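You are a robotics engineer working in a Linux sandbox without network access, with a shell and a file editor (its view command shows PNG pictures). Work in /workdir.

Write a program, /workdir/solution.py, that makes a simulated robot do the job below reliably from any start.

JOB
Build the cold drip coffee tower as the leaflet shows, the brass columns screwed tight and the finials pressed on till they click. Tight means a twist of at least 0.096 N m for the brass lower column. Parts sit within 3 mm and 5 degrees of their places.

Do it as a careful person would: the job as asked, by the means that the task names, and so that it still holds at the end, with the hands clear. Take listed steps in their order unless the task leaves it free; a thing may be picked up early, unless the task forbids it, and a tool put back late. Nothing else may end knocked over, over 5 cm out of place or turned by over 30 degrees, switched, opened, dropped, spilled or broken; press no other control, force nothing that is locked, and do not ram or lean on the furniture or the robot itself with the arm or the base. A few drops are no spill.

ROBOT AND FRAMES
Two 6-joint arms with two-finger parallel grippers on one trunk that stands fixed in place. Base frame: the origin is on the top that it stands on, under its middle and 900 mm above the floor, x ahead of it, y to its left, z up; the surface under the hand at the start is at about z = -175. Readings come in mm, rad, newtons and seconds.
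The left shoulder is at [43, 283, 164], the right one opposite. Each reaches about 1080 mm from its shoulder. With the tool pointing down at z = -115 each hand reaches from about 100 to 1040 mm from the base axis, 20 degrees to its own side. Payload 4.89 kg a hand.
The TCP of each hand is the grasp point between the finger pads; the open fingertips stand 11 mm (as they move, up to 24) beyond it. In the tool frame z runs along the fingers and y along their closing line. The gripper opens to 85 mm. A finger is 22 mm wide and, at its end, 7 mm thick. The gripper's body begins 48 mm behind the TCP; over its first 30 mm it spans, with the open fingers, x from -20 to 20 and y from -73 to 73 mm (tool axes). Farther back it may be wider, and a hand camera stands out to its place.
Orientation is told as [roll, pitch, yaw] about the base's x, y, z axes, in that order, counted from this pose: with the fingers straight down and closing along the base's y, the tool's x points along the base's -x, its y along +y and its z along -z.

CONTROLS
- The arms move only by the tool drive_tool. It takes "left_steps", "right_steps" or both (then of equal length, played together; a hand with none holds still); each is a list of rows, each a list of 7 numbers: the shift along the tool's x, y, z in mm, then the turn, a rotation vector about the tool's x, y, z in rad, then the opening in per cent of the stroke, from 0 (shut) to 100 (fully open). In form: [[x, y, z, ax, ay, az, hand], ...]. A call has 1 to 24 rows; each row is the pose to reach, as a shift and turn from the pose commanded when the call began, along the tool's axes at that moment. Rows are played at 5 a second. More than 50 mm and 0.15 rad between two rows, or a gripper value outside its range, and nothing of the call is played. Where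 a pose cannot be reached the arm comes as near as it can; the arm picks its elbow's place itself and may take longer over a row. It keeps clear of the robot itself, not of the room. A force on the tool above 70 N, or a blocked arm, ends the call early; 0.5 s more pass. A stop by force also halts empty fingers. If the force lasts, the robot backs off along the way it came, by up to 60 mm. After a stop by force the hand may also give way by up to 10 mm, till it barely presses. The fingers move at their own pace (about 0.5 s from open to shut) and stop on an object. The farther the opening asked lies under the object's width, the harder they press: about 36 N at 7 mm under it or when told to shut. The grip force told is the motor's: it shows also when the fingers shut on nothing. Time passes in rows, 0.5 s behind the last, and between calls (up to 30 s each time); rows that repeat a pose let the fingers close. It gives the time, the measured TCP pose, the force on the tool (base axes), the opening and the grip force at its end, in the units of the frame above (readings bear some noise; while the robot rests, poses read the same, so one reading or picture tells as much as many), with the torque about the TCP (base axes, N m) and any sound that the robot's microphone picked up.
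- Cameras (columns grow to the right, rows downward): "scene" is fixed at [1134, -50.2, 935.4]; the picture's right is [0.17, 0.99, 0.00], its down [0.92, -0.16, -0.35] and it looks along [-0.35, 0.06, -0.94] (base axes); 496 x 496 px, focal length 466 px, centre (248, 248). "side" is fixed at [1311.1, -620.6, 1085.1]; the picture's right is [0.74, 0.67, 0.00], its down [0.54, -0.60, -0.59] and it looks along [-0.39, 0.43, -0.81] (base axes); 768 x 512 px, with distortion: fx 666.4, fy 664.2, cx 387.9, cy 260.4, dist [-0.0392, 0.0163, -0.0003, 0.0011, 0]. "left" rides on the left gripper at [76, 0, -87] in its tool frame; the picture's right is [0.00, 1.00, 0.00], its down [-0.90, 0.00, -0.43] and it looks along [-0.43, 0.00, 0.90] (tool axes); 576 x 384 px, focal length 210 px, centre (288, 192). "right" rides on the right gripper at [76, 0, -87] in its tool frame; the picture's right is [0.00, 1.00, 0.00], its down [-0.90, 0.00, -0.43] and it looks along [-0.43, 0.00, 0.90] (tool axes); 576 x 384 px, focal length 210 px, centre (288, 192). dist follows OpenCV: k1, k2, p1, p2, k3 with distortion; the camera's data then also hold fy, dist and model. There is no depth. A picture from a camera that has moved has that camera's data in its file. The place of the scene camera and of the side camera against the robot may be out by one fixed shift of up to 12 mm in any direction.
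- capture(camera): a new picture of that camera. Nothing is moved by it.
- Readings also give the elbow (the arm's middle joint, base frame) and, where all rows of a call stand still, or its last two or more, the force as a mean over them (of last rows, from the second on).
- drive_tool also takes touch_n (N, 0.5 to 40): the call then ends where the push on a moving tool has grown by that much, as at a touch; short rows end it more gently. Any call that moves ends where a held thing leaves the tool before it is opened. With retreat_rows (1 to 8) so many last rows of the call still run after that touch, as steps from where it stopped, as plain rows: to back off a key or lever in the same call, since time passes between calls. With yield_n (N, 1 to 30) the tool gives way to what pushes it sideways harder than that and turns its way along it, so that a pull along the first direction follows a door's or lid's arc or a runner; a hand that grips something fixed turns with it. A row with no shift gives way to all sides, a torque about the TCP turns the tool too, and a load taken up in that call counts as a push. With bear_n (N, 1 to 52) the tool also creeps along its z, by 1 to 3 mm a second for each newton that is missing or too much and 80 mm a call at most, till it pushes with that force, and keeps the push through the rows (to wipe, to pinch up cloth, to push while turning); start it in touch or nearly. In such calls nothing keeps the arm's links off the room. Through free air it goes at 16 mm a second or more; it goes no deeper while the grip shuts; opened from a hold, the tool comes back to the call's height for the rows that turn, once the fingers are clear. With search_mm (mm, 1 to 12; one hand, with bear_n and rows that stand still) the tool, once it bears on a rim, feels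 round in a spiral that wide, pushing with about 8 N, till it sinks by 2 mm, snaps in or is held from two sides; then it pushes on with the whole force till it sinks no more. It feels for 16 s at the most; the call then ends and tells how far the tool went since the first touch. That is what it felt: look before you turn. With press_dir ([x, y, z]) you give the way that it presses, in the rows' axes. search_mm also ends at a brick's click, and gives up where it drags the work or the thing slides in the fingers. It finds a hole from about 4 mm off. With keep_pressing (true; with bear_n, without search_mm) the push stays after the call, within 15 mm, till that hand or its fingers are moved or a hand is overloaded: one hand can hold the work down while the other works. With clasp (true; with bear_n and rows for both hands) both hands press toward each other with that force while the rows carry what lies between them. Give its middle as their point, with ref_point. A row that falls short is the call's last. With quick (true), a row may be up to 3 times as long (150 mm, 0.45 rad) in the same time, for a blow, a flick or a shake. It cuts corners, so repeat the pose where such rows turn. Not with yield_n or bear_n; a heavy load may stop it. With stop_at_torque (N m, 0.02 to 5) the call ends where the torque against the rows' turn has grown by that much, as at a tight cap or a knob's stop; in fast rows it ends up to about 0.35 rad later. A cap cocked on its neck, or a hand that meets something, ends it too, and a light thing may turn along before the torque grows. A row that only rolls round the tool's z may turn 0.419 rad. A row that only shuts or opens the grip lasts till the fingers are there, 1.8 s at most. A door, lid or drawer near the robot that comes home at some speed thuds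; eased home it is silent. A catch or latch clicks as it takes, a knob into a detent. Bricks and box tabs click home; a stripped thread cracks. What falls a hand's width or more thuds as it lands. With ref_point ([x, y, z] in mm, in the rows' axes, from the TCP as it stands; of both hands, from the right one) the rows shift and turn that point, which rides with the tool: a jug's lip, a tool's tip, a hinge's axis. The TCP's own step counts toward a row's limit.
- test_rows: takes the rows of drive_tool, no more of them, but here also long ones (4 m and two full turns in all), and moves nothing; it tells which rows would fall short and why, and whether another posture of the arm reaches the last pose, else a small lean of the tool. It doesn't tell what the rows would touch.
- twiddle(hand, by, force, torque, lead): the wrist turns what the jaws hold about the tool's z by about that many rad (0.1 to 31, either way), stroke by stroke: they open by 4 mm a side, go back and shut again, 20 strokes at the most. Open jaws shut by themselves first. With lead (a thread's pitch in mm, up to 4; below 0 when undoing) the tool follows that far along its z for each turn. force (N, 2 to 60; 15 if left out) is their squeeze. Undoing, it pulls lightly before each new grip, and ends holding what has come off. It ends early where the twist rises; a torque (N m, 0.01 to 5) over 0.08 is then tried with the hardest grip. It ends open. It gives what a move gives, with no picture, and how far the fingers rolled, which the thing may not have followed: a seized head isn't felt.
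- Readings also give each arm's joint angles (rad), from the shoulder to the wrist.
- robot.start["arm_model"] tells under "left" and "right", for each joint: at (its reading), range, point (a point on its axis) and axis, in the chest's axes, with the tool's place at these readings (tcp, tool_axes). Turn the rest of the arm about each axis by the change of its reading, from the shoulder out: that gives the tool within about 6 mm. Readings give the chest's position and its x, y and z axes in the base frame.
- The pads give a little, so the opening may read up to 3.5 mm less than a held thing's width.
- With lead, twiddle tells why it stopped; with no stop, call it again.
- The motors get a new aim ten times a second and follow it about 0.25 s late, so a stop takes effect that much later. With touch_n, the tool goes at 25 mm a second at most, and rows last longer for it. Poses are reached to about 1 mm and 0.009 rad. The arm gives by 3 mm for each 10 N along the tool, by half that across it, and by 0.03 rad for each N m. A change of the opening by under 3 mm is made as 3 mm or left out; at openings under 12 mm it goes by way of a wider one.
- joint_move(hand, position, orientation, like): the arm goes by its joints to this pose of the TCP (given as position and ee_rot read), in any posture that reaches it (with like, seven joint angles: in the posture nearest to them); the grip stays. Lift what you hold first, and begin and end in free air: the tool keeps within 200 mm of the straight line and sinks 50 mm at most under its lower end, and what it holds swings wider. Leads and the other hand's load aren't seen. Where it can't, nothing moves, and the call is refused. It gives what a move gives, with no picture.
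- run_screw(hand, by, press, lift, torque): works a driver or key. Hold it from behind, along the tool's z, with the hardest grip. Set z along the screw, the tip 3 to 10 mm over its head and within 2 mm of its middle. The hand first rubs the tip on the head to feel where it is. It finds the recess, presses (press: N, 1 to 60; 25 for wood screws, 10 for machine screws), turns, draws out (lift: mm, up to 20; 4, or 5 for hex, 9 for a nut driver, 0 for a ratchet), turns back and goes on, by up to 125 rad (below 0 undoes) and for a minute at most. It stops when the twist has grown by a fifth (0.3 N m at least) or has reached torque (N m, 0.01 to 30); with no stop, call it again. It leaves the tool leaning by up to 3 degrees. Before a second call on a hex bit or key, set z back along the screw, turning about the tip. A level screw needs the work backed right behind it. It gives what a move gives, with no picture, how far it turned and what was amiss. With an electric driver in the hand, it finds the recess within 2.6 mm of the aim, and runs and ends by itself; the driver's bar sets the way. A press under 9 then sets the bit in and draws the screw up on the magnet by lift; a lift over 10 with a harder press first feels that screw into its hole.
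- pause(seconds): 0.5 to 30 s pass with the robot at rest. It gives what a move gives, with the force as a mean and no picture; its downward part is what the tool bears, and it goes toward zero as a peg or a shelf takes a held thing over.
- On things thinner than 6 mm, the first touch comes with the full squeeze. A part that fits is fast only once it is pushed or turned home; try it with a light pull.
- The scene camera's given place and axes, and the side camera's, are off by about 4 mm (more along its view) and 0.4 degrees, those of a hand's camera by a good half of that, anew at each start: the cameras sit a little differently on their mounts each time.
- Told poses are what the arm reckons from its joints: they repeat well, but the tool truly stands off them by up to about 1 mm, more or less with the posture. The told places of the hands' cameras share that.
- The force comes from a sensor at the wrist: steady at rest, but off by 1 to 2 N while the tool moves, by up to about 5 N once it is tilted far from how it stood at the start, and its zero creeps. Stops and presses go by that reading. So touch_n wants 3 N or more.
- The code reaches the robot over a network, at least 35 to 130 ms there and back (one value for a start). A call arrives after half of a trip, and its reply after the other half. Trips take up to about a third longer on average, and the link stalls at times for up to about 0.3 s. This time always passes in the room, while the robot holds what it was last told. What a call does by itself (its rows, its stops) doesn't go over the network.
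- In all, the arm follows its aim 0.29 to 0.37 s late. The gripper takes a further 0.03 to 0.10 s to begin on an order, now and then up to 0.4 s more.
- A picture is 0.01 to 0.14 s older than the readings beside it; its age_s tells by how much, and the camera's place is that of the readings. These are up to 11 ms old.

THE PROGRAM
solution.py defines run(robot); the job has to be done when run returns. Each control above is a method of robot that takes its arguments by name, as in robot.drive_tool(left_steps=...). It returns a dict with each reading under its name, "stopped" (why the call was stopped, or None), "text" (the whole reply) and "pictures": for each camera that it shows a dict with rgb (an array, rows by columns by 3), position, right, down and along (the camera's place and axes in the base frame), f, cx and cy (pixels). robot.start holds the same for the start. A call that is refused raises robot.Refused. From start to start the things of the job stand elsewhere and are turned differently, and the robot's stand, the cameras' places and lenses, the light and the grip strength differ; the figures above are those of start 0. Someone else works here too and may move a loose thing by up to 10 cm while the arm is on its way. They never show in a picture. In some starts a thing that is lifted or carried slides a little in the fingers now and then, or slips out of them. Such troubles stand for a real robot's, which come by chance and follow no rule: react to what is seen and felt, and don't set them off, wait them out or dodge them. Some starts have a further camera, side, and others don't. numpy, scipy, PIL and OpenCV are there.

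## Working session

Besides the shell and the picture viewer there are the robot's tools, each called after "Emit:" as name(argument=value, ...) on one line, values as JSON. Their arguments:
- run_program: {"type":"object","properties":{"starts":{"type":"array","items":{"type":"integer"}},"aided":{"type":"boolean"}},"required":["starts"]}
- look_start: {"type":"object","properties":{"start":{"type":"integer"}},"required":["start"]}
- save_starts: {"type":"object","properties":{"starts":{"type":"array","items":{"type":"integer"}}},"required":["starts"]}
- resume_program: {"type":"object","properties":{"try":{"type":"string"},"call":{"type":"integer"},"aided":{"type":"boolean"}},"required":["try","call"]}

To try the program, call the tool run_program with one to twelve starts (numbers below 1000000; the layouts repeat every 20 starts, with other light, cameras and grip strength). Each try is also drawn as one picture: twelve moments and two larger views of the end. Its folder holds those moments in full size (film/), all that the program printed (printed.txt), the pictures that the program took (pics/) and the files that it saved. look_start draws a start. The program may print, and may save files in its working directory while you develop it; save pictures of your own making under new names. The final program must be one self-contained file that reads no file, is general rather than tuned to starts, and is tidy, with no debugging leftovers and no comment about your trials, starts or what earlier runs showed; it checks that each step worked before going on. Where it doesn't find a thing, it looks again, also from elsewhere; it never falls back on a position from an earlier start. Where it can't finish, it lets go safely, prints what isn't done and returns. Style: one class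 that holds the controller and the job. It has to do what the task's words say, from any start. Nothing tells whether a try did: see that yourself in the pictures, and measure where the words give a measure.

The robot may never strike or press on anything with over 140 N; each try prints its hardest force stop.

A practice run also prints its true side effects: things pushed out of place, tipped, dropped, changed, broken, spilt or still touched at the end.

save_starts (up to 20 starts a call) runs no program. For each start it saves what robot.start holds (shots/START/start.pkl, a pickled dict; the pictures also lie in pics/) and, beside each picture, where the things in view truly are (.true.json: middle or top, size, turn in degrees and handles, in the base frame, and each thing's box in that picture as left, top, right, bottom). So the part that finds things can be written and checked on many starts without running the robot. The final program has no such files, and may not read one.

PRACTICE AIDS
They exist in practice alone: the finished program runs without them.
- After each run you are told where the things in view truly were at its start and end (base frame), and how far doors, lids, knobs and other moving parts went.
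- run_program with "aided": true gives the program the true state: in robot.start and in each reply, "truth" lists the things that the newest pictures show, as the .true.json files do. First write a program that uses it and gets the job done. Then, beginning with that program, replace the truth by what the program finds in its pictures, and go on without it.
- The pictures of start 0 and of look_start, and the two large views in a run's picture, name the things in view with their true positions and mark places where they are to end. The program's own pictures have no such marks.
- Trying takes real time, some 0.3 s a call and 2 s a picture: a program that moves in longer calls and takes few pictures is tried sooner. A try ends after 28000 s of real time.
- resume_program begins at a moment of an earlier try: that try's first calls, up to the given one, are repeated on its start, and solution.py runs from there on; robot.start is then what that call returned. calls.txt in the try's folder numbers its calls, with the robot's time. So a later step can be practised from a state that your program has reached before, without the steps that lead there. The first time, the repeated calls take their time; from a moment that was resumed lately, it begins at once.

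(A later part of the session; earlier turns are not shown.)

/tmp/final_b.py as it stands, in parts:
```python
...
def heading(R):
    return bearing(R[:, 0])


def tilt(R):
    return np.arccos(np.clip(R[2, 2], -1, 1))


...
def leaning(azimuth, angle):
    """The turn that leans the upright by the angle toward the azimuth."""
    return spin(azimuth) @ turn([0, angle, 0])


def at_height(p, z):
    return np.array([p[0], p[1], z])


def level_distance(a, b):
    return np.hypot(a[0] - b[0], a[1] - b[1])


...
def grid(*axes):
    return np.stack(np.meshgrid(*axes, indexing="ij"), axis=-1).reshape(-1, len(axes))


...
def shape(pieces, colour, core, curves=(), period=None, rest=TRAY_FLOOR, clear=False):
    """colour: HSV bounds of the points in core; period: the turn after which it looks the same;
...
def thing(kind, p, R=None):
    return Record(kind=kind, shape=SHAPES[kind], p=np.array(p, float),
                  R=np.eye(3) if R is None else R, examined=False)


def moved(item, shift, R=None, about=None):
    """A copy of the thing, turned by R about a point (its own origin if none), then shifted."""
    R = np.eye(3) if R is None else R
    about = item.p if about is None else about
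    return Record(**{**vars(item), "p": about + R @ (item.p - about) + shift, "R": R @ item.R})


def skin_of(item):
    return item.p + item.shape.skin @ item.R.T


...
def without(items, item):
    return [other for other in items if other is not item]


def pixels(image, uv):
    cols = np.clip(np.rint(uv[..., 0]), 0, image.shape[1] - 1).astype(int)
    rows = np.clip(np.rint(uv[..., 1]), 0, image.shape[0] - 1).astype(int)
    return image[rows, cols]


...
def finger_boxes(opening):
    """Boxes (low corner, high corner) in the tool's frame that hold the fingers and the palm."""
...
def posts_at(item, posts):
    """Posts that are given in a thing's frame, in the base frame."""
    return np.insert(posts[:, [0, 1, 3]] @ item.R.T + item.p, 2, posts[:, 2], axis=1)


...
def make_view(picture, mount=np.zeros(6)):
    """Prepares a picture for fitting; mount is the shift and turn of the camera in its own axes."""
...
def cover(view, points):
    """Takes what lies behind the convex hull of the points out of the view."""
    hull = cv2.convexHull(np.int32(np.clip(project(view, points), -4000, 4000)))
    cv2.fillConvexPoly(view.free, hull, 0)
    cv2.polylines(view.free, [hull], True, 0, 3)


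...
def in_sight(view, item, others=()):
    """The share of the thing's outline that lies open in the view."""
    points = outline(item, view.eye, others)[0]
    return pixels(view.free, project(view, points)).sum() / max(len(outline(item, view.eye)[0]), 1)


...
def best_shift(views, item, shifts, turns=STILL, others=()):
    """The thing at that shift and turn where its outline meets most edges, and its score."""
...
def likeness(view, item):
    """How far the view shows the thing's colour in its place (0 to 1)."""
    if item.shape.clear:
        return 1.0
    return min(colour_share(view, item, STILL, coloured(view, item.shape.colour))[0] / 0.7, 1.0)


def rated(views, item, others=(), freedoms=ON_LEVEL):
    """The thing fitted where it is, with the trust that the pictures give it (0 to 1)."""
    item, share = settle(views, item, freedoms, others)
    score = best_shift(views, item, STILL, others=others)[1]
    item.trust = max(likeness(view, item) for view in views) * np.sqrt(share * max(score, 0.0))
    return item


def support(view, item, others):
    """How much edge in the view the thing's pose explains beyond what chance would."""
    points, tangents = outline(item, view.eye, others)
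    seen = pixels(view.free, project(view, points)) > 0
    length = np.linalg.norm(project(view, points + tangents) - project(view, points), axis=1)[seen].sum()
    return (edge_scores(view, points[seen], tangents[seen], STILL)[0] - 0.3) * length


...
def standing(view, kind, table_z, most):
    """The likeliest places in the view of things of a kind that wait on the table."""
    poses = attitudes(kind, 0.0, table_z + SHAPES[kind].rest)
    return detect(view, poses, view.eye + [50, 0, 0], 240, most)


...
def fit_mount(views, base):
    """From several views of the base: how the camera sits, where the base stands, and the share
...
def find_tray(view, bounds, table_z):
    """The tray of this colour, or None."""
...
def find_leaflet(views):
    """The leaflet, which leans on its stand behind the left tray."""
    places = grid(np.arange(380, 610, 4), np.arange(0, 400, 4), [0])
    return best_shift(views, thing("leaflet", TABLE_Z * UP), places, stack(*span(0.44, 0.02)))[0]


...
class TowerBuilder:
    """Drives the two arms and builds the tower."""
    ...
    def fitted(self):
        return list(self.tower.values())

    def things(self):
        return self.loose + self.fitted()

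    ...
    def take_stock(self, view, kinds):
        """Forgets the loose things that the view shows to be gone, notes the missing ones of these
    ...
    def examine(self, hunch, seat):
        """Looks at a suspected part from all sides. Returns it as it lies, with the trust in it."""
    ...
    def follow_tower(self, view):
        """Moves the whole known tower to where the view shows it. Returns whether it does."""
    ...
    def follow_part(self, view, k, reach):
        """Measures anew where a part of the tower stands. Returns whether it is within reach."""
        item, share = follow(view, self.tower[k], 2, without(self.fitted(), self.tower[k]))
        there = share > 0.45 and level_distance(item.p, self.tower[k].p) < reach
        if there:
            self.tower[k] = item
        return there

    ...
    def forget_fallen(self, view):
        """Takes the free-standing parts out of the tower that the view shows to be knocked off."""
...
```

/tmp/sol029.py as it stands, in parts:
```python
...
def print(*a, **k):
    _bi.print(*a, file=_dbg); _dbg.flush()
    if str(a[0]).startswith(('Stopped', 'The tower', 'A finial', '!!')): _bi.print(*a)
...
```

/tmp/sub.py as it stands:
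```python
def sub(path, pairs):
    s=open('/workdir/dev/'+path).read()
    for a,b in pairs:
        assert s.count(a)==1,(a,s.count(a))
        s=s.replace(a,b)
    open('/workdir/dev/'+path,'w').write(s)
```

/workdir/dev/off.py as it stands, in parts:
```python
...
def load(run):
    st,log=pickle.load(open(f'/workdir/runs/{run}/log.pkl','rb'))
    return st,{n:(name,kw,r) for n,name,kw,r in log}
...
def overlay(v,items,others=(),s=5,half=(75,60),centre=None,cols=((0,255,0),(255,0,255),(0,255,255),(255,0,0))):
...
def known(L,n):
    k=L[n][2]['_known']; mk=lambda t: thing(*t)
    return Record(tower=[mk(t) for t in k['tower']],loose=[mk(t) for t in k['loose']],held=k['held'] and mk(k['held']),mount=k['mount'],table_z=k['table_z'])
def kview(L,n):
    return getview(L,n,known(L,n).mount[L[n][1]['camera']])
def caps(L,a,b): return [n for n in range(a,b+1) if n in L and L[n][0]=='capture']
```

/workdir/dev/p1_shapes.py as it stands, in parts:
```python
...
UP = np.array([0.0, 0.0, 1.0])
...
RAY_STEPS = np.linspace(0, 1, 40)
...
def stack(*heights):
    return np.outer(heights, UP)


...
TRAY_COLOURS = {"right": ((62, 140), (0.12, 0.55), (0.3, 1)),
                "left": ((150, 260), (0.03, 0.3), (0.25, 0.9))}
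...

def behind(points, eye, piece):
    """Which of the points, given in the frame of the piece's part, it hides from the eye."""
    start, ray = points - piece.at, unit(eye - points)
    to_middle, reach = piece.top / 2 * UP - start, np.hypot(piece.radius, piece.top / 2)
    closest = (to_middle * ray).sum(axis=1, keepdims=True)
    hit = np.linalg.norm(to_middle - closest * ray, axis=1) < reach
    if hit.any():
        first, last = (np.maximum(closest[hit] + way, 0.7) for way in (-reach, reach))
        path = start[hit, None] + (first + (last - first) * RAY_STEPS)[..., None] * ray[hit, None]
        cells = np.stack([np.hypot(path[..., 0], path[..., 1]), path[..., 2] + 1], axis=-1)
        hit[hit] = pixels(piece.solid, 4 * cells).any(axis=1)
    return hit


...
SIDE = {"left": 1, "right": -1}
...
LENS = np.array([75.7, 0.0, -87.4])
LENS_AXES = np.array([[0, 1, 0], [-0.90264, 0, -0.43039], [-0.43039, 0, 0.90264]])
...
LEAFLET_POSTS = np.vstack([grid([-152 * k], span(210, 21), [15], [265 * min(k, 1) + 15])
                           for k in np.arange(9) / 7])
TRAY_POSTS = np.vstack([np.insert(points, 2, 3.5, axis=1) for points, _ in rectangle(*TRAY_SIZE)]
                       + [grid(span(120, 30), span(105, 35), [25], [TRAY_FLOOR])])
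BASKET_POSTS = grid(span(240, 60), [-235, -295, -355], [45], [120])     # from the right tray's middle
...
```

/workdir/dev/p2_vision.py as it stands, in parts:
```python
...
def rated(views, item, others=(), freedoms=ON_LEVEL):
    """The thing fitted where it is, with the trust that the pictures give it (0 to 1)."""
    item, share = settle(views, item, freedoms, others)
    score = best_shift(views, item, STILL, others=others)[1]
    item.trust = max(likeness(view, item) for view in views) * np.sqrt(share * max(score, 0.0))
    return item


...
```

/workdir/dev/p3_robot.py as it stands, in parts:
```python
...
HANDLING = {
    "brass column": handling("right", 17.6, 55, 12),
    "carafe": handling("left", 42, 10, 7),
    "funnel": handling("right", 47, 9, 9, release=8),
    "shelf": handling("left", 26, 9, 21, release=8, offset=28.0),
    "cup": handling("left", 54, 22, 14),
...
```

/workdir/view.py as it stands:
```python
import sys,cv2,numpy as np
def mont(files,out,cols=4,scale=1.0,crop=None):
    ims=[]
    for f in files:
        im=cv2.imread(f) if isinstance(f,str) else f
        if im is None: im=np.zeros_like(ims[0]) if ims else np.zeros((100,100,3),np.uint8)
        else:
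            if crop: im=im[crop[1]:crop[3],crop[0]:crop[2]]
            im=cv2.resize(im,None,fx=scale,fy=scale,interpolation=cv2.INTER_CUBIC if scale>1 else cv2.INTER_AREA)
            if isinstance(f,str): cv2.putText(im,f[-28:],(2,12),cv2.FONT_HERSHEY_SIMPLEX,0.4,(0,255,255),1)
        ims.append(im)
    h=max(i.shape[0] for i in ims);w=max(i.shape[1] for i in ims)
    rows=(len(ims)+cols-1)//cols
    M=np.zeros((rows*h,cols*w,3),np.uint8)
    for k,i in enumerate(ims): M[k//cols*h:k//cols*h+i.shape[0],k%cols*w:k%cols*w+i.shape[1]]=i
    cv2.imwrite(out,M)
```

Emit:
resume_program(try="032_start246", call=209, aided=true)

```text
start 246: the program ran to its end; ended at 2295 s after 303 calls; force stops 0; side effects: ct upper2 is still touched; picture: runs/039_start246/film.png
truly, at the start (base frame, mm): coffee tower base middle [757.0, -57.0, -159.0], turned 127.0 degrees; small coffee carafe middle [617.0, 346.0, -138.0], turned 90.0 degrees; carafe funnel middle [728.0, -373.0, -161.0], turned 120.0 degrees; black upper column middle [675.0, -425.0, -122.0], turned 90.0 degrees; black upper column middle [675.0, -340.0, -122.0], turned 90.0 degrees; black upper column middle [675.0, -255.0, -122.0], turned 90.0 degrees; walnut tower shelf middle [632.0, 206.0, -155.0], turned 90.0 degrees; walnut tower shelf middle [777.0, 315.0, -155.0], turned 90.0 degrees; amber grounds cup middle [692.0, 345.0, -141.0], turned 90.0 degrees; white filter disc middle [820.0, -425.0, -155.0], turned 90.0 degrees; steel drip spreader middle [820.0, -340.0, -159.0], turned 90.0 degrees; blue water chamber middle [762.0, 175.0, -136.0], turned 90.0 degrees; red drip valve middle [835.0, 175.0, -149.0], turned 90.0 degrees; walnut chamber lid middle [820.0,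 -255.0, -158.0], turned 90.0 degrees; brass lower column middle [605.0, -425.0, -113.0], turned 90.0 degrees; brass lower column middle [605.0, -340.0, -113.0], turned 90.0 degrees
truly, at the end (base frame, mm): coffee tower base middle [757.0, -57.0, -159.0], turned 126.0 degrees; small coffee carafe middle [757.0, -56.0, -122.0], turned 65.0 degrees; carafe funnel middle [757.0, -57.0, -88.0], turned 90.0 degrees; black upper column middle [675.0, -425.0, -122.0], turned 90.0 degrees; black upper column middle [675.0, -340.0, -122.0], turned 90.0 degrees; black upper column middle [709.0, -92.0, -2.0], turned 97.0 degrees; walnut tower shelf middle [755.0, -42.0, -56.0], turned 7.0 degrees; walnut tower shelf middle [777.0, 315.0, -155.0], turned 90.0 degrees; amber grounds cup middle [758.0, -56.0, -36.0], turned 93.0 degrees; white filter disc middle [759.0, -55.0, -32.0], turned 96.0 degrees; steel drip spreader middle [31.0, -790.0, -168.0], turned -65.0 degrees; blue water chamber middle [763.0, 175.0, -136.0], turned 90.0 degrees; red drip valve middle [836.0, 175.0, -149.0], turned 90.0 degrees; walnut chamber lid middle [820.0, -255.0, -158.0], turned 90.0 degrees; brass lower column middle [751.0, 3.0, -97.0], turned 97.0 degrees; brass lower column middle [812.0, -81.0, -97.0], turned 96.0 degrees
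A 6..11 t 625.9 [709.0, -91.9, 29.4] [0.2, 0.1, 0.4] 18.0 None None | cup [756.0, -56.0, -36.0] 0 91.0 | spreader [756.0, -57.0, -1.0] 0 90.0 
kick 1 t 637.0 [709.0, -92.2, 28.0] [0.6, -0.2, -0.1] 18.0 None None | cup [756.0, -55.0, -36.0] 0 93.0 | spreader [31.0, -790.0, -168.0] 56 -65.0 
end t 1458.8 [709.1, -92.0, 29.0] [-0.5, -0.7, -0.3] 18.0 None None | cup [758.0, -56.0, -36.0] 0 93.0 | spreader [31.0, -790.0, -168.0] 56 -65.0 
B still t 1461.9 [709.4, -92.2, 20.3] [-0.2, -0.9, 0.7] 18.0 None None | cup [758.0, -56.0, -36.0] 0 93.0 | spreader [31.0, -790.0, -168.0] 56 -65.0 
end t 2294.7 [709.4, -92.2, 20.3] [0.6, -1.4, 0.8] 18.0 None None | cup [758.0, -56.0, -36.0] 0 93.0 | spreader [31.0, -790.0, -168.0] 56 -65.0
```

```bash
cd /workdir && cp /tmp/final_b.py solution.py && cat dev/off.py; ls runs/032_start246/pics | grep png | head -22 | tr '\n' ' '; echo; ls runs/032_start245/pics | grep png | head -22 | tr '\n' ' '; nproc
```

```text
"""offline helpers"""
import pickle, numpy as np, cv2, sys
sys.path.insert(0,'/workdir')
src=''.join(open('/workdir/dev/'+f).read() for f in ('p1_shapes.py','p2_vision.py','p3_robot.py'))
exec(src)
from view import mont
def load(run):
    st,log=pickle.load(open(f'/workdir/runs/{run}/log.pkl','rb'))
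    return st,{n:(name,kw,r) for n,name,kw,r in log}
def getview(L,n,mount):
    hand=L[n][1]['camera']; pic=L[n][2]['pictures'][hand]
    v=make_view(pic,mount); v.R=v.told_axes.T@LENS_AXES; v.p=v.told_eye-v.R@LENS; v.rgb=pic['rgb']
    m=n
    while hand+'_gripper_width' not in L[m][2]: m-=1
    for low,high in finger_boxes(L[m][2][hand+'_gripper_width']): cover(v,grid(*zip(low,high))@v.R.T+v.p)
    return v
def overlay(v,items,others=(),s=5,half=(75,60),centre=None,cols=((0,255,0),(255,0,255),(0,255,255),(255,0,0))):
    im=cv2.resize(v.rgb[...,::-1].copy(),None,fx=s,fy=s,interpolation=cv2.INTER_CUBIC)
    for k,it in enumerate(items):
        P,T=outline(it,v.eye,[o for o in others if o is not it]); uv=project(v,P); fr=pixels(v.free,uv)>0
        for (a,b),f in zip(uv,fr):
            if f: cv2.circle(im,(int((a+.5)*s),int((b+.5)*s)),1,cols[k%len(cols)],-1)
    c=project(v,items[0].p+items[0].R@(items[0].shape.height/2*UP)) if centre is None else centre
    x0=int(np.clip(c[0]-half[0],0,576-2*half[0]))*s; y0=int(np.clip(c[1]-half[1],0,384-2*half[1]))*s
    return im[y0:y0+2*half[1]*s,x0:x0+2*half[0]*s]
def known(L,n):
    k=L[n][2]['_known']; mk=lambda t: thing(*t)
    return Record(tower=[mk(t) for t in k['tower']],loose=[mk(t) for t in k['loose']],held=k['held'] and mk(k['held']),mount=k['mount'],table_z=k['table_z'])
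def kview(L,n):
    return getview(L,n,known(L,n).mount[L[n][1]['camera']])
def caps(L,a,b): return [n for n in range(a,b+1) if n in L and L[n][0]=='capture']
000_left.png 000_right.png 000_scene.png 000_side.png 003_scene.png 006_right.png 009_right.png 011_right.png 014_right.png 016_right.png 019_right.png 023_left.png 026_left.png 028_left.png 031_left.png 033_left.png 036_left.png 040_right.png 045_right.png 049_right.png 056_right.png 069_right.png 
000_left.png 000_right.png 000_scene.png 000_side.png 004_scene.png 007_right.png 010_right.png 012_right.png 015_right.png 017_right.png 020_right.png 024_left.png 027_left.png 029_left.png 032_left.png 034_left.png 037_left.png 041_right.png 046_right.png 050_right.png 063_right.png 065_right.png 2
```

```bash
cd /workdir/dev && cat > fin.py <<'E'
"""offline helpers for runs of final builds"""
exec(open('/workdir/dev/off.py').read())
import json, glob, os
def pic(run,n):
    f=glob.glob(f'/workdir/runs/{run}/pics/{n:03d}_*.png')[0]
    d=json.load(open(f[:-4]+'.json')); d['rgb']=cv2.imread(f)[...,::-1].copy(); return d, f.split('_')[-1][:-4]
def nums(run): return sorted({int(os.path.basename(f).split('_')[0]) for f in glob.glob(f'/workdir/runs/{run}/pics/*.png')})
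def fview(run,n,mount=None,width=85):
    d,hand=pic(run,n)
    v=make_view(d,np.zeros(6) if mount is None else mount[hand]); v.R=v.told_axes.T@LENS_AXES; v.p=v.told_eye-v.R@LENS; v.rgb=d['rgb']; v.hand=hand
    for low,high in finger_boxes(width): cover(v,grid(*zip(low,high))@v.R.T+v.p)
    return v
class Fake:
    Refused=RuntimeError
    start={h+k:v for h in SIDE for k,v in (('_position',[620,600*SIDE[h],130]),('_ee_rot',[0,0,0]))}
def rebuild(run,upto,seen):
    b=TowerBuilder(Fake()); N=nums(run)
    lf=find_leaflet([make_view(pic_) for pic_ in [dict(json.load(open(f[:-4]+'.json')),rgb=cv2.imread(f)[...,::-1].copy()) for f in sorted(glob.glob(f'/workdir/runs/{run}/pics/*_scene.png'))]])
    b.fixtures=np.vstack([b.fixtures,posts_at(lf,LEAFLET_POSTS)])
    for hand,ns in (('right',N[2:8]),('left',N[8:14])):
        vs=[fview(run,n) for n in ns[:5]]; base=standing(vs[0],'base',b.table_z,3)[0]
        mount,base,share=fit_mount(vs,base)
        if not b.tower: b.table_z=base.p[2]
        base.p[2]=b.table_z; b.mount[hand],b.tower[0]=mount,base
        v=fview(run,ns[5],b.mount); tray=find_tray(v,TRAY_COLOURS[hand],b.table_z)
        b.fixtures=np.vstack([b.fixtures,posts_at(tray,np.vstack([TRAY_POSTS,BASKET_POSTS]) if hand=='right' else TRAY_POSTS)])
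        b.take_stock(v,[k for k,h in HANDLING.items() if h.hand==hand])
    return b
E
cat > /tmp/a.py <<'E'
exec(open('/workdir/dev/fin.py').read())
b=rebuild('032_start246',0,0)
print(b.tower[0].p,heading(b.tower[0].R))
pickle.dump({k:v for k,v in vars(b).items() if k!='robot'},open('/tmp/b246.pkl','wb'))
b=rebuild('032_start245',0,0)
print(b.tower[0].p,heading(b.tower[0].R))
pickle.dump({k:v for k,v in vars(b).items() if k!='robot'},open('/tmp/b245.pkl','wb'))
E
time python /tmp/a.py 2>&1 | tail -50
```

```text
  stock brass column [ 605.5 -425.1 -170.7] 0.93
  stock black column [ 675.1 -255.1 -170.7] 0.93
  stock brass column [ 605.2 -255.3 -170.7] 0.9
  stock funnel [ 728.4 -372.9 -170.7] 0.98
  stock black column [ 675.4 -424.9 -170.7] 0.88
  stock black column [ 675.3 -340.1 -170.7] 0.87
  stock brass column [ 605.4 -340.2 -170.7] 0.85
  stock spreader [ 820.6 -340.  -170.7] 0.91
  stock finial [ 605.2 -304.2 -170.7] 0.85
  stock lid [ 819.9 -254.8 -170.7] 0.84
  stock finial [ 750.  -250.  -170.7] 0.83
  stock filter [ 820.7 -425.1 -170.7] 0.78
  stock finial [ 719.2 -287.  -170.7] 0.78
  stock shelf [ 647.5  205.2 -158.7] 0.95
  stock shelf [ 793.   315.  -158.7] 0.94
  stock chamber [ 762.7  174.6 -170.7] 0.82
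  stock carafe [ 617.8  345.3 -170.7] 0.77
  stock cup [ 693.2  345.3 -170.7] 0.74
  stock valve [ 835.6  174.4 -170.7] 0.76
[ 757.17790165  -57.21270097 -174.6535462 ] -2.500373122121071
  stock brass column [ 608.8 -432.  -170.3] 0.91
  stock black column [ 673.3 -259.5 -170.3] 0.87
  stock brass column [ 603.2 -261.9 -170.3] 0.82
  stock brass column [ 606.1 -346.9 -170.3] 0.8
  stock black column [ 675.9 -344.7 -170.3] 0.8
  stock spreader [ 820.9 -339.9 -170.3] 0.87
  stock filter [ 823.9 -424.9 -170.3] 0.79
  stock finial [ 747.9 -252.4 -170.3] 0.79
  stock black column [ 678.5 -429.3 -170.3] 0.72
  stock lid [ 817.5 -254.8 -170.3] 0.79
  stock funnel [ 754.2 -432.6 -170.3] 0.76
  stock finial [ 736.2 -325.7 -170.3] 0.74
  stock finial [ 751.4 -362.1 -170.3] 0.73
  stock shelf [ 634.3  195.4 -158.3] 0.96
  stock shelf [ 787.9  291.7 -158.3] 0.94
  stock carafe [ 616.9  337.  -170.3] 0.88
  stock chamber [ 745.9  155.2 -170.3] 0.84
  stock cup [ 691.4  330.2 -170.3] 0.8
  stock valve [ 818.2  148.7 -170.3] 0.79
[ 780.40783953  -83.808297   -174.31942747] 0.19385414187625383
real	0m50.277s
user	0m45.056s
sys	0m1.727s
```

```bash
cd /workdir/dev && cat >> fin.py <<'E'
def restore(run,f,upto,seen,order=None):
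    b=TowerBuilder(Fake()); vars(b).update(pickle.load(open(f,'rb')))
    for t in b.things(): t.shape=SHAPES[t.kind]
    for step in STEPS[:upto]:
        b.tower[step.number]=b.seat(step)
        c=[i for i in b.loose if i.kind==step.kind]
        b.loose=without(b.loose,min(c,key=lambda i:level_distance(i.p,b.tower[0].p)))
    v=fview(run,seen,b.mount); b.follow_tower(v)
    return b
E
cat > /tmp/a.py <<'E'
exec(open('/workdir/dev/fin.py').read())
run='032_start246'
b=restore(run,'/tmp/b246.pkl',9,226)
v=fview(run,243,b.mount)
for k in (1,2,3): print(k,b.tower[k].p.round(1))
b.tower[10]=b.seat(STEPS[9]); b.follow_tower(v); b.follow_part(v,10,2.5); b.follow_part(v,7,2.5)
b.forget_fallen(v)
for k in (7,8): print(b.tower[k].kind, in_sight(v,b.tower[k],without(b.fitted(),b.tower[k])), rated([v],b.tower[k],without(b.fitted(),b.tower[k])).trust)
views=[fview(run,n,b.mount) for n in (245,247,249,251,253)]
it=iter(views); b.look_at=lambda *a: next(it)
seat=b.seat(STEPS[8]); item=b.examine(seat,seat)
print(item.p, item.R[:,2], [round(likeness(v,item),2) for v in views])
cv2.imwrite('/tmp/z.png',np.hstack([overlay(v,[item],b.fitted(),s=3,half=(55,55)) for v in views[:4]]))
E
time python /tmp/a.py 2>&1 | tail -50
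```

```text
  tower [-0.4  0.4  0. ] -0.007 0.73
1 [ 708.4  -92.3 -154.7]
2 [ 811.7  -80.9 -154.7]
3 [ 750.1    2.9 -154.7]
  tower [ 0.8 -0.   0. ] -0.004 0.73
  part black column [708.9 -92.  -51.7] [-0.1  0.1] -0.004 0.85
  part cup [758.2 -56.6 -65.2] [0.7 0.2] -0.011 0.86
  check spreader [2.9 1.1 0. ] 0.13
!! fallen 9 spreader
  check black column [-0. -0.  0.] 0.78
cup 0.9440993788819876 0.8599566419313994
filter 0.46534653465346537 0.5666375324050625
  examined spreader [758.1 -62.1 -19.3] tilt 147.0 az -79 bottom -32.2 trust 0.32 5 views
[756.97023004 -55.91121532  -9.65122657] [ 0.10095123 -0.53520139 -0.83867057] [np.float64(0.92), np.float64(0.12), np.float64(0.24), np.float64(0.44), 1.0]
real	0m17.309s
user	0m16.524s
sys	0m0.417s
```

View /tmp/z.png

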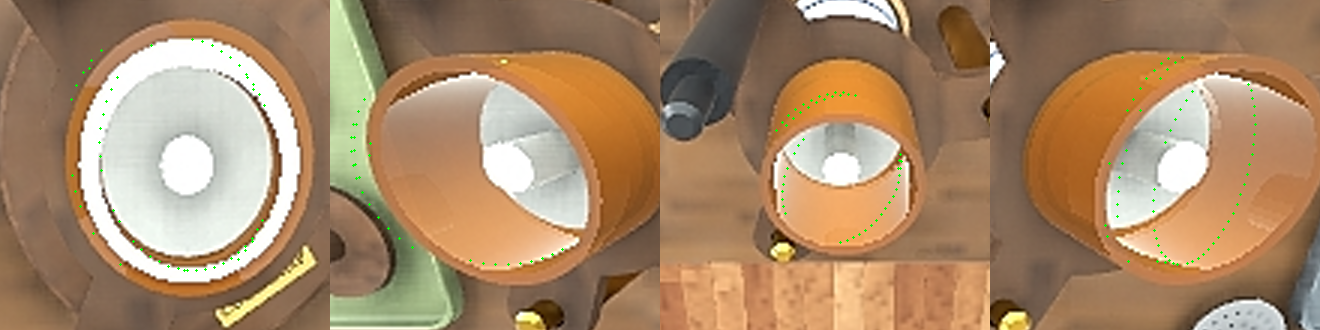

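```bash
cd /workdir; grep -c "examined" runs/*/debug.txt | grep -v ":0" | tr '\n' ' '; echo; grep -h "examined spreader" runs/02*/debug.txt runs/03*/debug.txt | cut -c1-120 | head -30; sed -n 1,40p dev/t5.py | cut -c1-220
```

```text
runs/011_start113/debug.txt:1 runs/011_start116/debug.txt:9 runs/012_start120/debug.txt:12 runs/012_start121/debug.txt:10 runs/012_start122/debug.txt:5 runs/012_start123/debug.txt:12 runs/012_start124/debug.txt:51 runs/012_start126/debug.txt:11 runs/012_start127/debug.txt:7 runs/012_start128/debug.txt:9 runs/012_start129/debug.txt:4 runs/012_start130/debug.txt:11 runs/012_start131/debug.txt:9 runs/013_start132/debug.txt:51 runs/013_start133/debug.txt:11 runs/013_start134/debug.txt:17 runs/013_start135/debug.txt:10 runs/013_start136/debug.txt:15 runs/013_start137/debug.txt:14 runs/013_start138/debug.txt:11 runs/013_start139/debug.txt:6 runs/013_start140/debug.txt:6 runs/013_start141/debug.txt:5 runs/013_start142/debug.txt:13 runs/013_start143/debug.txt:10 runs/014_start152/debug.txt:8 runs/014_start153/debug.txt:12 runs/014_start154/debug.txt:13 runs/014_start155/debug.txt:36 runs/014_start156/debug.txt:8 runs/014_start157/debug.txt:11 runs/014_start158/debug.txt:10 runs/014_start159/debug.txt:6 runs/014_start160/debug.txt:9 runs/014_start161/debug.txt:141 runs/014_start162/debug.txt:4 runs/014_start163/debug.txt:16 runs/015_start157/debug.txt:4 runs/016_start163/debug.txt:4 runs/017_start201/debug.txt:2 runs/017_start202/debug.txt:1 runs/017_start203/debug.txt:4 runs/017_start205/debug.txt:1 runs/017_start206/debug.txt:7 runs/017_start207/debug.txt:1 runs/017_start209/debug.txt:2 runs/017_start210/debug.txt:1 runs/024_start200/debug.txt:3 runs/026_start200/debug.txt:3 runs/028_start204/debug.txt:1 runs/029_start212/debug.txt:1 runs/029_start213/debug.txt:1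 runs/029_start214/debug.txt:1 runs/029_start215/debug.txt:2 runs/029_start217/debug.txt:1 runs/029_start218/debug.txt:1 runs/029_start220/debug.txt:3 runs/029_start221/debug.txt:1 runs/029_start222/debug.txt:1 runs/029_start223/debug.txt:1 runs/031_start215/debug.txt:1 runs/031_start233/debug.txt:2 
  examined spreader [671.  -44.2 -18.8] tilt 154.8 az 61 bottom -31.8 trust 0.31 5 views
  examined spreader [ 886.2   16.4 -163.2] tilt 0.0 az 171 bottom -174.7 trust 0.81 4 views
  examined spreader [ 501.6 -120.3 -162.4] tilt 0.0 az -159 bottom -173.9 trust 0.82 5 views
  examined spreader [670.2 -48.1 -12.1] tilt 169.4 az 132 bottom -24.5 trust 0.11 5 views
  examined spreader [ 635.7 -274.1 -157.5] tilt 145.3 az -20 bottom -170.8 trust 0.81 5 views
  examined spreader [ 457.9 -204.2 -162.8] tilt 0.0 az -164 bottom -174.3 trust 0.8 5 views
  examined spreader [732.4 -66.8   3. ] tilt 12.4 az -119 bottom -13.2 trust 0.77 5 views
  examined spreader [687.3 -43.4   5.1] tilt 0.0 az -161 bottom -6.4 trust 0.82 5 views
exec(open('/workdir/dev/off.py').read())
import time
DATA=pickle.load(open('/tmp/exam.pkl','rb'))
def case(i):
    d=DATA[i]; views=[]
    for pics,K,hand,w in d['pics']:
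        v=make_view(pics[hand],K['mount'][hand]); v.R=v.told_axes.T@LENS_AXES; v.p=v.told_eye-v.R@LENS; v.rgb=pics[hand]['rgb']
        for low,high in finger_boxes(w): cover(v,grid(*zip(low,high))@v.R.T+v.p)
        views.append(v)
    others=[thing(*t) for t in K['loose']+K['tower']]
    others=[o for o in others if level_distance(o.p,d['mid'])<200]
    return d,views,others,K['table_z']
def crop(v,c,h=20,s=4):
    u=project(v,np.array(c)); x,y=int(np.clip(u[0],h,575-h)),int(np.clip(u[1],h,383-h))
    return cv2.resize(v.rgb[y-h:y+h,x-h:x+h,::-1].copy(),None,fx=s,fy=s,interpolation=cv2.INTER_CUBIC)
FIN={3:90,30:0,31:0,123:0,124:0,128:0,125:90,129:90,131:90,126:138,127:138,130:180,83:0,84:90,85:0,86:90,87:138,88:90}
def true_tilt(i):
    d=DATA[i]
    if d['kind']=='finial': return FIN.get(i)
    t=d['truth']
    if t and np.linalg.norm(np.array(t['centre'])-d['mid'])<45: return t['tilt']
def evidence(views,item,others,base=0.3):
    tot=0
    for view in views:
        P,T=outline(item,view.eye,others); tot+=(edge_scores(view,P,T,STILL)[0]-base)*len(P)
    return tot
```

```bash
cd /workdir && cat > /tmp/a.py <<'E'
exec(open('/workdir/dev/fin.py').read().replace('exec(open','exec(open'))
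import builtins
def overlap(item, others):
    points, inside = skin_of(item), False
    for other in others:
        for piece in other.shape.pieces:
            x, y, z = ((points - other.p) @ other.R - piece.at).T
            inside = inside | pixels(piece.solid, 4 * np.column_stack([np.hypot(x, y), z + 1]))
    return np.mean(inside)
run='032_start246'
rng=np.random.default_rng(0)
for k in range(8):
    b=restore(run,'/tmp/b246.pkl',9,226)
    v=fview(run,243,b.mount)
    b.tower[10]=b.seat(STEPS[9]); b.follow_tower(v); b.follow_part(v,10,2.5); del b.tower[9]
    for j in (7,8): b.tower[j]=moved(b.tower[j],at_height(rng.normal(0,.6,2),0))
    views=[fview(run,n,b.mount) for n in (245,247,249,251,253)]
    it=iter(views); b.look_at=lambda *a: next(it)
    seat=b.seat(STEPS[8]); item=b.examine(seat,seat)
    print('>>',item.p.round(1), round(np.degrees(tilt(item.R))), round(item.trust,2), [round(float(likeness(v,item)),2) for v in views], round(overlap(item,b.fitted()),3), [round(support(v,item,b.fitted())) for v in views], [round(in_sight(v,item,b.fitted()),2) for v in views])
E
time python /tmp/a.py 2>&1 | grep '>>\|Error'
```

```text
>> [757.2 -56.9  -2. ] 168 0.35 [0.84, 0.24, 0.0, 0.12, 0.8] 0.132 [20, 4, 3, 9, 19] [np.float64(0.16), np.float64(0.39), np.float64(0.07), np.float64(0.44), np.float64(0.16)]
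>> [756.  -58.5  -1.4] 158 0.56 [0.99, 0.24, 0.12, 0.12, 0.99] 0.1 [55, 8, 8, 18, 42] [np.float64(0.43), np.float64(0.53), np.float64(0.26), np.float64(0.49), np.float64(0.4)]
>> [757.3 -56.8  -2.6] 169 0.56 [0.99, 0.12, 0.24, 0.12, 0.95] 0.153 [40, 15, 8, 16, 31] [np.float64(0.29), np.float64(0.5), np.float64(0.15), np.float64(0.41), np.float64(0.3)]
>> [756.7 -56.2  -2.3] 161 0.63 [1.0, 0.0, 0.12, 0.24, 1.0] 0.086 [72, 9, 17, 19, 48] [np.float64(0.52), np.float64(0.51), np.float64(0.27), np.float64(0.56), np.float64(0.4)]
>> [758.6 -57.1  -1. ] 180 0.28 [0.48, 0.24, 0.12, 0.12, 0.48] 0.134 [59, 12, -4, 9, 46] [np.float64(0.46), np.float64(0.42), np.float64(0.15), np.float64(0.47), np.float64(0.4)]
>> [757.4 -57.   -2.8] 170 0.54 [1.0, 0.22, 0.0, 0.12, 1.0] 0.155 [41, 18, 5, 6, 29] [np.float64(0.3), np.float64(0.35), np.float64(0.13), np.float64(0.47), np.float64(0.26)]
>> [756.8 -56.3  -8.5] 147 0.3 [1.0, 0.11, 0.24, 0.22, 0.83] 0.072 [22, 0, -6, -19, 21] [np.float64(0.45), np.float64(0.25), np.float64(0.36), np.float64(0.54), np.float64(0.48)]
>> [756.3 -58.3  -1. ] 160 0.52 [1.0, 0.24, 0.12, 0.12, 0.6] 0.09 [52, 9, 10, 17, 24] [np.float64(0.41), np.float64(0.51), np.float64(0.28), np.float64(0.52), np.float64(0.28)]
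real	2m21.422s
user	2m11.290s
sys	0m3.124s
```

```bash
cd /workdir && cat > /tmp/a.py <<'E'
exec(open('/workdir/dev/fin.py').read())
import re
def overlap(item, others):
    points, inside = skin_of(item), False
    for other in others:
        for piece in other.shape.pieces:
            x, y, z = ((points - other.p) @ other.R - piece.at).T
            inside = inside | pixels(piece.solid, 4 * np.column_stack([np.hypot(x, y), z + 1]))
    return np.mean(inside)
rows=[]
for f in sorted(glob.glob('/workdir/runs/0[123]*/debug.txt')):
    run=f.split('/')[-2]
    if int(run[:3])<13: continue
    lines=open(f).read().split('\n'); L=None; pics=[]
    for i,l in enumerate(lines):
        m=re.match(r'\s+pic #(\d+)',l)
        if m: pics.append(int(m[1]))
        m=re.match(r'\s+examined (.*?) \[(.*?)\] tilt (\S+) az (\S+) bottom (\S+) trust (\S+)',l)
        if m and float(m[6])>0.5:
            if L is None:
                try: L=load(run)[1]
                except Exception as e: break
            if '_known' not in L[pics[-1]][2]: continue
            K=known(L,pics[-1]); mid=np.array(m[2].split(),float)
            R=leaning(np.radians(float(m[4])),np.radians(float(m[3]))); it=thing(m[1],mid-SHAPES[m[1]].height/2*R[:,2],R)
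            vs=[kview(L,n) for n in pics[-5:]]; others=K.tower+K.loose
            if it.shape.period: it=best_shift(vs,it,STILL,np.outer(np.arange(0,THIRD,.03),R[:,2]))[0]
            tr=[t for t in L[pics[-1]][2].get('truth',[]) if m[1].split()[0] in t['name']]
            d=min([np.linalg.norm(t['centre']-mid) for t in tr],default=-1)
            lk=sorted(round(float(likeness(v,it)),2) for v in vs)
            rows.append((round(float(overlap(it,K.tower)),3),lk,run,m[1],mid.round().tolist(),m[3],m[6],round(float(d))))
print(len(rows))
for r in sorted(rows,reverse=True)[:16]: print(*r)
print()
for r in sorted(rows,key=lambda r:r[1][2])[:16]: print(*r)
E
time python /tmp/a.py 2>&1 | tail -40
```

```text
244
0.186 [0.57, 0.71, 1.0, 1.0, 1.0] 014_start159 valve [771.0, -95.0, 62.0] 0.5 0.8 1
0.186 [0.43, 0.71, 0.86, 1.0, 1.0] 013_start139 valve [768.0, -96.0, 61.0] 0.3 0.8 1
0.186 [0.43, 0.43, 0.86, 1.0, 1.0] 014_start158 valve [757.0, -56.0, 60.0] 1.2 0.74 2
0.158 [0.0, 0.2, 1.0, 1.0, 1.0] 014_start155 black column [649.0, -119.0, -119.0] 3.7 0.6 13
0.129 [0.0, 0.0, 1.0, 1.0, 1.0] 014_start155 black column [649.0, -120.0, -115.0] 5.5 0.62 9
0.082 [1.0, 1.0, 1.0, 1.0, 1.0] 014_start159 chamber [771.0, -94.0, 58.0] 0.1 0.91 1
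0.082 [1.0, 1.0, 1.0, 1.0, 1.0] 014_start158 chamber [756.0, -56.0, 57.0] 0.0 0.88 1
0.082 [1.0, 1.0, 1.0, 1.0, 1.0] 013_start139 chamber [769.0, -96.0, 58.0] 0.2 0.88 1
0.055 [1.0, 1.0, 1.0, 1.0, 1.0] 013_start139 black column [710.0, -94.0, -3.0] 0.1 0.81 0
0.054 [1.0, 1.0, 1.0, 1.0, 1.0] 014_start159 lid [770.0, -93.0, 100.0] 0.2 0.71 1
0.027 [1.0, 1.0, 1.0, 1.0, 1.0] 014_start158 lid [758.0, -56.0, 99.0] 0.1 0.71 1
0.027 [1.0, 1.0, 1.0, 1.0, 1.0] 013_start139 lid [770.0, -96.0, 99.0] 0.1 0.66 1
0.016 [1.0, 1.0, 1.0, 1.0, 1.0] 029_start220 spreader [687.0, -43.0, 5.0] 0.0 0.82 -1
0.016 [1.0, 1.0, 1.0, 1.0, 1.0] 014_start158 black column [722.0, -7.0, -3.0] 0.2 0.8 1
0.014 [1.0, 1.0, 1.0, 1.0, 1.0] 028_start204 spreader [732.0, -67.0, 3.0] 12.4 0.77 1
0.014 [1.0, 1.0, 1.0, 1.0, 1.0] 014_start158 shelf [758.0, -56.0, 32.0] 0.1 0.71 15

0.0 [0.0, 0.0, 0.0, 0.0, 1.0] 014_start161 shelf [464.0, -769.0, -92.0] 81.3 0.56 836
0.0 [0.0, 0.0, 0.0, 0.0, 1.0] 014_start161 shelf [492.0, -770.0, -100.0] 81.2 0.59 830
0.0 [0.0, 0.0, 0.0, 0.0, 1.0] 014_start161 shelf [466.0, -542.0, -107.0] 75.8 0.53 619
0.0 [0.0, 0.0, 0.0, 0.71, 1.0] 014_start161 shelf [512.0, -536.0, -118.0] 79.1 0.55 598
0.0 [0.0, 0.0, 0.0, 0.0, 1.0] 014_start161 shelf [858.0, -372.0, -126.0] 77.7 0.57 440
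0.0 [0.2, 0.31, 0.31, 0.51, 1.0] 014_start163 brass column [442.0, -240.0, -116.0] 0.0 0.78 192
0.0 [0.41, 0.41, 0.41, 0.61, 1.0] 013_start136 brass column [483.0, -149.0, -116.0] 0.0 0.83 1
0.0 [0.2, 0.31, 0.41, 0.41, 1.0] 013_start137 brass column [596.0, -90.0, -117.0] 0.0 0.78 1
0.0 [0.2, 0.2, 0.41, 0.41, 1.0] 013_start143 brass column [480.0, -149.0, -117.0] 0.0 0.89 228
0.0 [0.41, 0.41, 0.41, 0.51, 1.0] 014_start153 brass column [559.0, -60.0, -116.0] 0.0 0.86 235
0.0 [0.1, 0.31, 0.41, 0.51, 1.0] 014_start154 brass column [469.0, -239.0, -116.0] 0.0 0.87 2
0.0 [0.2, 0.41, 0.41, 0.51, 1.0] 014_start154 brass column [470.0, -179.0, -116.0] 0.0 0.87 2
0.0 [0.31, 0.31, 0.41, 0.51, 1.0] 014_start161 brass column [470.0, -181.0, -116.0] 0.0 0.85 1
0.0 [0.31, 0.41, 0.51, 0.71, 1.0] 013_start132 brass column [542.0, -119.0, -116.0] 0.0 0.83 1
0.0 [0.31, 0.51, 0.51, 0.61, 1.0] 013_start133 brass column [601.0, -59.0, -117.0] 0.0 0.83 231
0.0 [0.31, 0.41, 0.51, 0.71, 1.0] 013_start133 brass column [599.0, -60.0, -117.0] 0.0 0.82 0
real	0m55.474s
user	0m46.754s
sys	0m5.226s
```

```bash
cd /workdir/dev && for p in p1_shapes p2_vision p3_robot; do cp $p.py ${p%%_*}_v032.txt; done && python - <<'E'
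exec(open('/tmp/sub.py').read())
sub('p1_shapes.py',[('''def behind(points, eye, piece):
''','''def within(points, piece):
    """Which of the points, given from the piece's foot, lie in its solid."""
    cells = np.stack([np.hypot(points[..., 0], points[..., 1]), points[..., 2] + 1], axis=-1)
    return pixels(piece.solid, 4 * cells)


def overlap(item, others):
    """The share of a thing's skin that lies in other things, even if it is a little higher up."""
    points = skin_of(item) + 1.5 * UP
    return np.any([within((points - other.p) @ other.R - piece.at, piece)
                   for other in others for piece in other.shape.pieces], axis=0).mean()


def behind(points, eye, piece):
'''),
('''        path = start[hit, None] + (first + (last - first) * RAY_STEPS)[..., None] * ray[hit, None]
        cells = np.stack([np.hypot(path[..., 0], path[..., 1]), path[..., 2] + 1], axis=-1)
        hit[hit] = pixels(piece.solid, 4 * cells).any(axis=1)
''','''        path = start[hit, None] + (first + (last - first) * RAY_STEPS)[..., None] * ray[hit, None]
        hit[hit] = within(path, piece).any(axis=1)
''')])
sub('p2_vision.py',[('''    item.trust = max(likeness(view, item) for view in views) * np.sqrt(share * max(score, 0.0))
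''','''    colours = [likeness(view, item) for view in views]
    item.trust = min(max(colours), 2.5 * np.median(colours)) * np.sqrt(share * max(score, 0.0))
''')])
E
cat > /tmp/a.py <<'E'
exec(open('/workdir/dev/fin.py').read())
run='032_start246'
rng=np.random.default_rng(0)
for k in range(10):
    b=restore(run,'/tmp/b246.pkl',9,226)
    v=fview(run,243,b.mount)
    b.tower[10]=b.seat(STEPS[9]); b.follow_tower(v); b.follow_part(v,10,2.5); del b.tower[9]
    for j in (7,8): b.tower[j]=moved(b.tower[j],at_height(rng.normal(0,.6,2),0))
    views=[fview(run,n,b.mount) for n in (245,247,249,251,253)]
    it=iter(views); b.look_at=lambda *a: next(it)
    seat=b.seat(STEPS[8]); item=b.examine(seat,seat)
    print('>>',item.p.round(1), round(np.degrees(tilt(item.R))), round(item.trust,2), round(overlap(item,b.fitted()),3),[round(overlap(moved(item,d*UP),b.fitted()),3) for d in (-1.5,-.5)])
E
time python /tmp/a.py 2>&1 | grep '>>\|Error'
```

```text
>> [757.2 -56.9  -2. ] 168 0.25 0.127 [np.float64(0.132), np.float64(0.127)]
>> [756.  -58.5  -1.4] 158 0.34 0.09 [np.float64(0.1), np.float64(0.09)]
>> [757.3 -56.8  -2.6] 169 0.34 0.134 [np.float64(0.153), np.float64(0.139)]
>> [756.7 -56.2  -2.3] 161 0.38 0.074 [np.float64(0.086), np.float64(0.079)]
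>> [758.6 -57.1  -1. ] 180 0.28 0.095 [np.float64(0.134), np.float64(0.095)]
>> [757.4 -57.   -2.8] 170 0.3 0.137 [np.float64(0.155), np.float64(0.148)]
>> [756.8 -56.3  -8.5] 147 0.18 0.067 [np.float64(0.072), np.float64(0.067)]
>> [756.3 -58.3  -1. ] 160 0.31 0.086 [np.float64(0.09), np.float64(0.088)]
>> [755.9 -57.6  -2.1] 160 0.43 0.09 [np.float64(0.102), np.float64(0.093)]
>> [756.4 -57.2  -1.3] 162 0.47 0.116 [np.float64(0.12), np.float64(0.116)]
real	2m37.866s
user	2m34.227s
sys	0m3.426s
```

```bash
cd /workdir && cat > /tmp/a.py <<'E'
exec(open('/workdir/dev/fin.py').read())
for run in sorted(glob.glob('/workdir/runs/029_*')):
    run=run.split('/')[-1]; L=load(run)[1]; out=[]
    C=[n for n in caps(L,1,max(L)) if '_known' in L[n][2] and L[n][1]['camera']!='scene']
    for top in (6,8,10):
        ns=[n for n in C if max(L[n][2]['_known']['keys'],default=0)==top]
        n=ns[0]; K=known(L,n); v=kview(L,n); T=dict(zip(L[n][2]['_known']['keys'],K.tower))
        cup=T.get(7) or thing('cup',T[6].p-5.5*UP); oth=[t for t in K.tower if t is not cup and t.kind!='spreader']
        s='%d cup %.2f/%.2f'%(top,in_sight(v,cup,oth),rated([v],cup,oth).trust)
        if top==6:
            f=thing('filter',cup.p+17.5*UP); s+=' filter %.2f/%.2f'%(in_sight(v,f,oth),rated([v],f,oth).trust)
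        out.append(s)
    print(run,' | '.join(out))
E
time python /tmp/a.py 2>&1 | tail -14
```

```text
029_start212 6 cup 0.89/0.00 filter 1.00/0.00 | 8 cup 1.00/0.87 | 10 cup 1.00/0.49
029_start213 6 cup 0.87/0.00 filter 1.00/0.00 | 8 cup 1.00/0.81 | 10 cup 1.00/0.50
029_start214 6 cup 0.91/0.00 filter 1.00/0.00 | 8 cup 1.00/0.82 | 10 cup 1.00/0.61
029_start215 6 cup 0.80/0.00 filter 1.00/0.00 | 8 cup 1.00/0.87 | 10 cup 0.94/0.56
029_start216 6 cup 0.78/0.00 filter 1.00/0.00 | 8 cup 1.00/0.87 | 10 cup 1.00/0.51
029_start217 6 cup 0.90/0.00 filter 1.00/0.00 | 8 cup 1.00/0.87 | 10 cup 1.00/0.47
029_start218 6 cup 0.91/0.00 filter 1.00/0.00 | 8 cup 1.00/0.85 | 10 cup 1.00/0.59
029_start219 6 cup 0.87/0.00 filter 1.00/0.00 | 8 cup 1.00/0.89 | 10 cup 0.94/0.57
029_start220 6 cup 0.84/0.00 filter 1.00/0.00 | 8 cup 1.00/0.90 | 10 cup 1.00/0.47
029_start221 6 cup 0.88/0.00 filter 1.00/0.00 | 8 cup 1.00/0.85 | 10 cup 1.00/0.55
029_start222 6 cup 0.81/0.00 filter 1.00/0.00 | 8 cup 1.00/0.89 | 10 cup 1.00/0.56
029_start223 6 cup 0.85/0.00 filter 1.00/0.00 | 8 cup 1.00/0.88 | 10 cup 0.95/0.57
real	0m3.977s
user	0m3.267s
sys	0m0.741s
```

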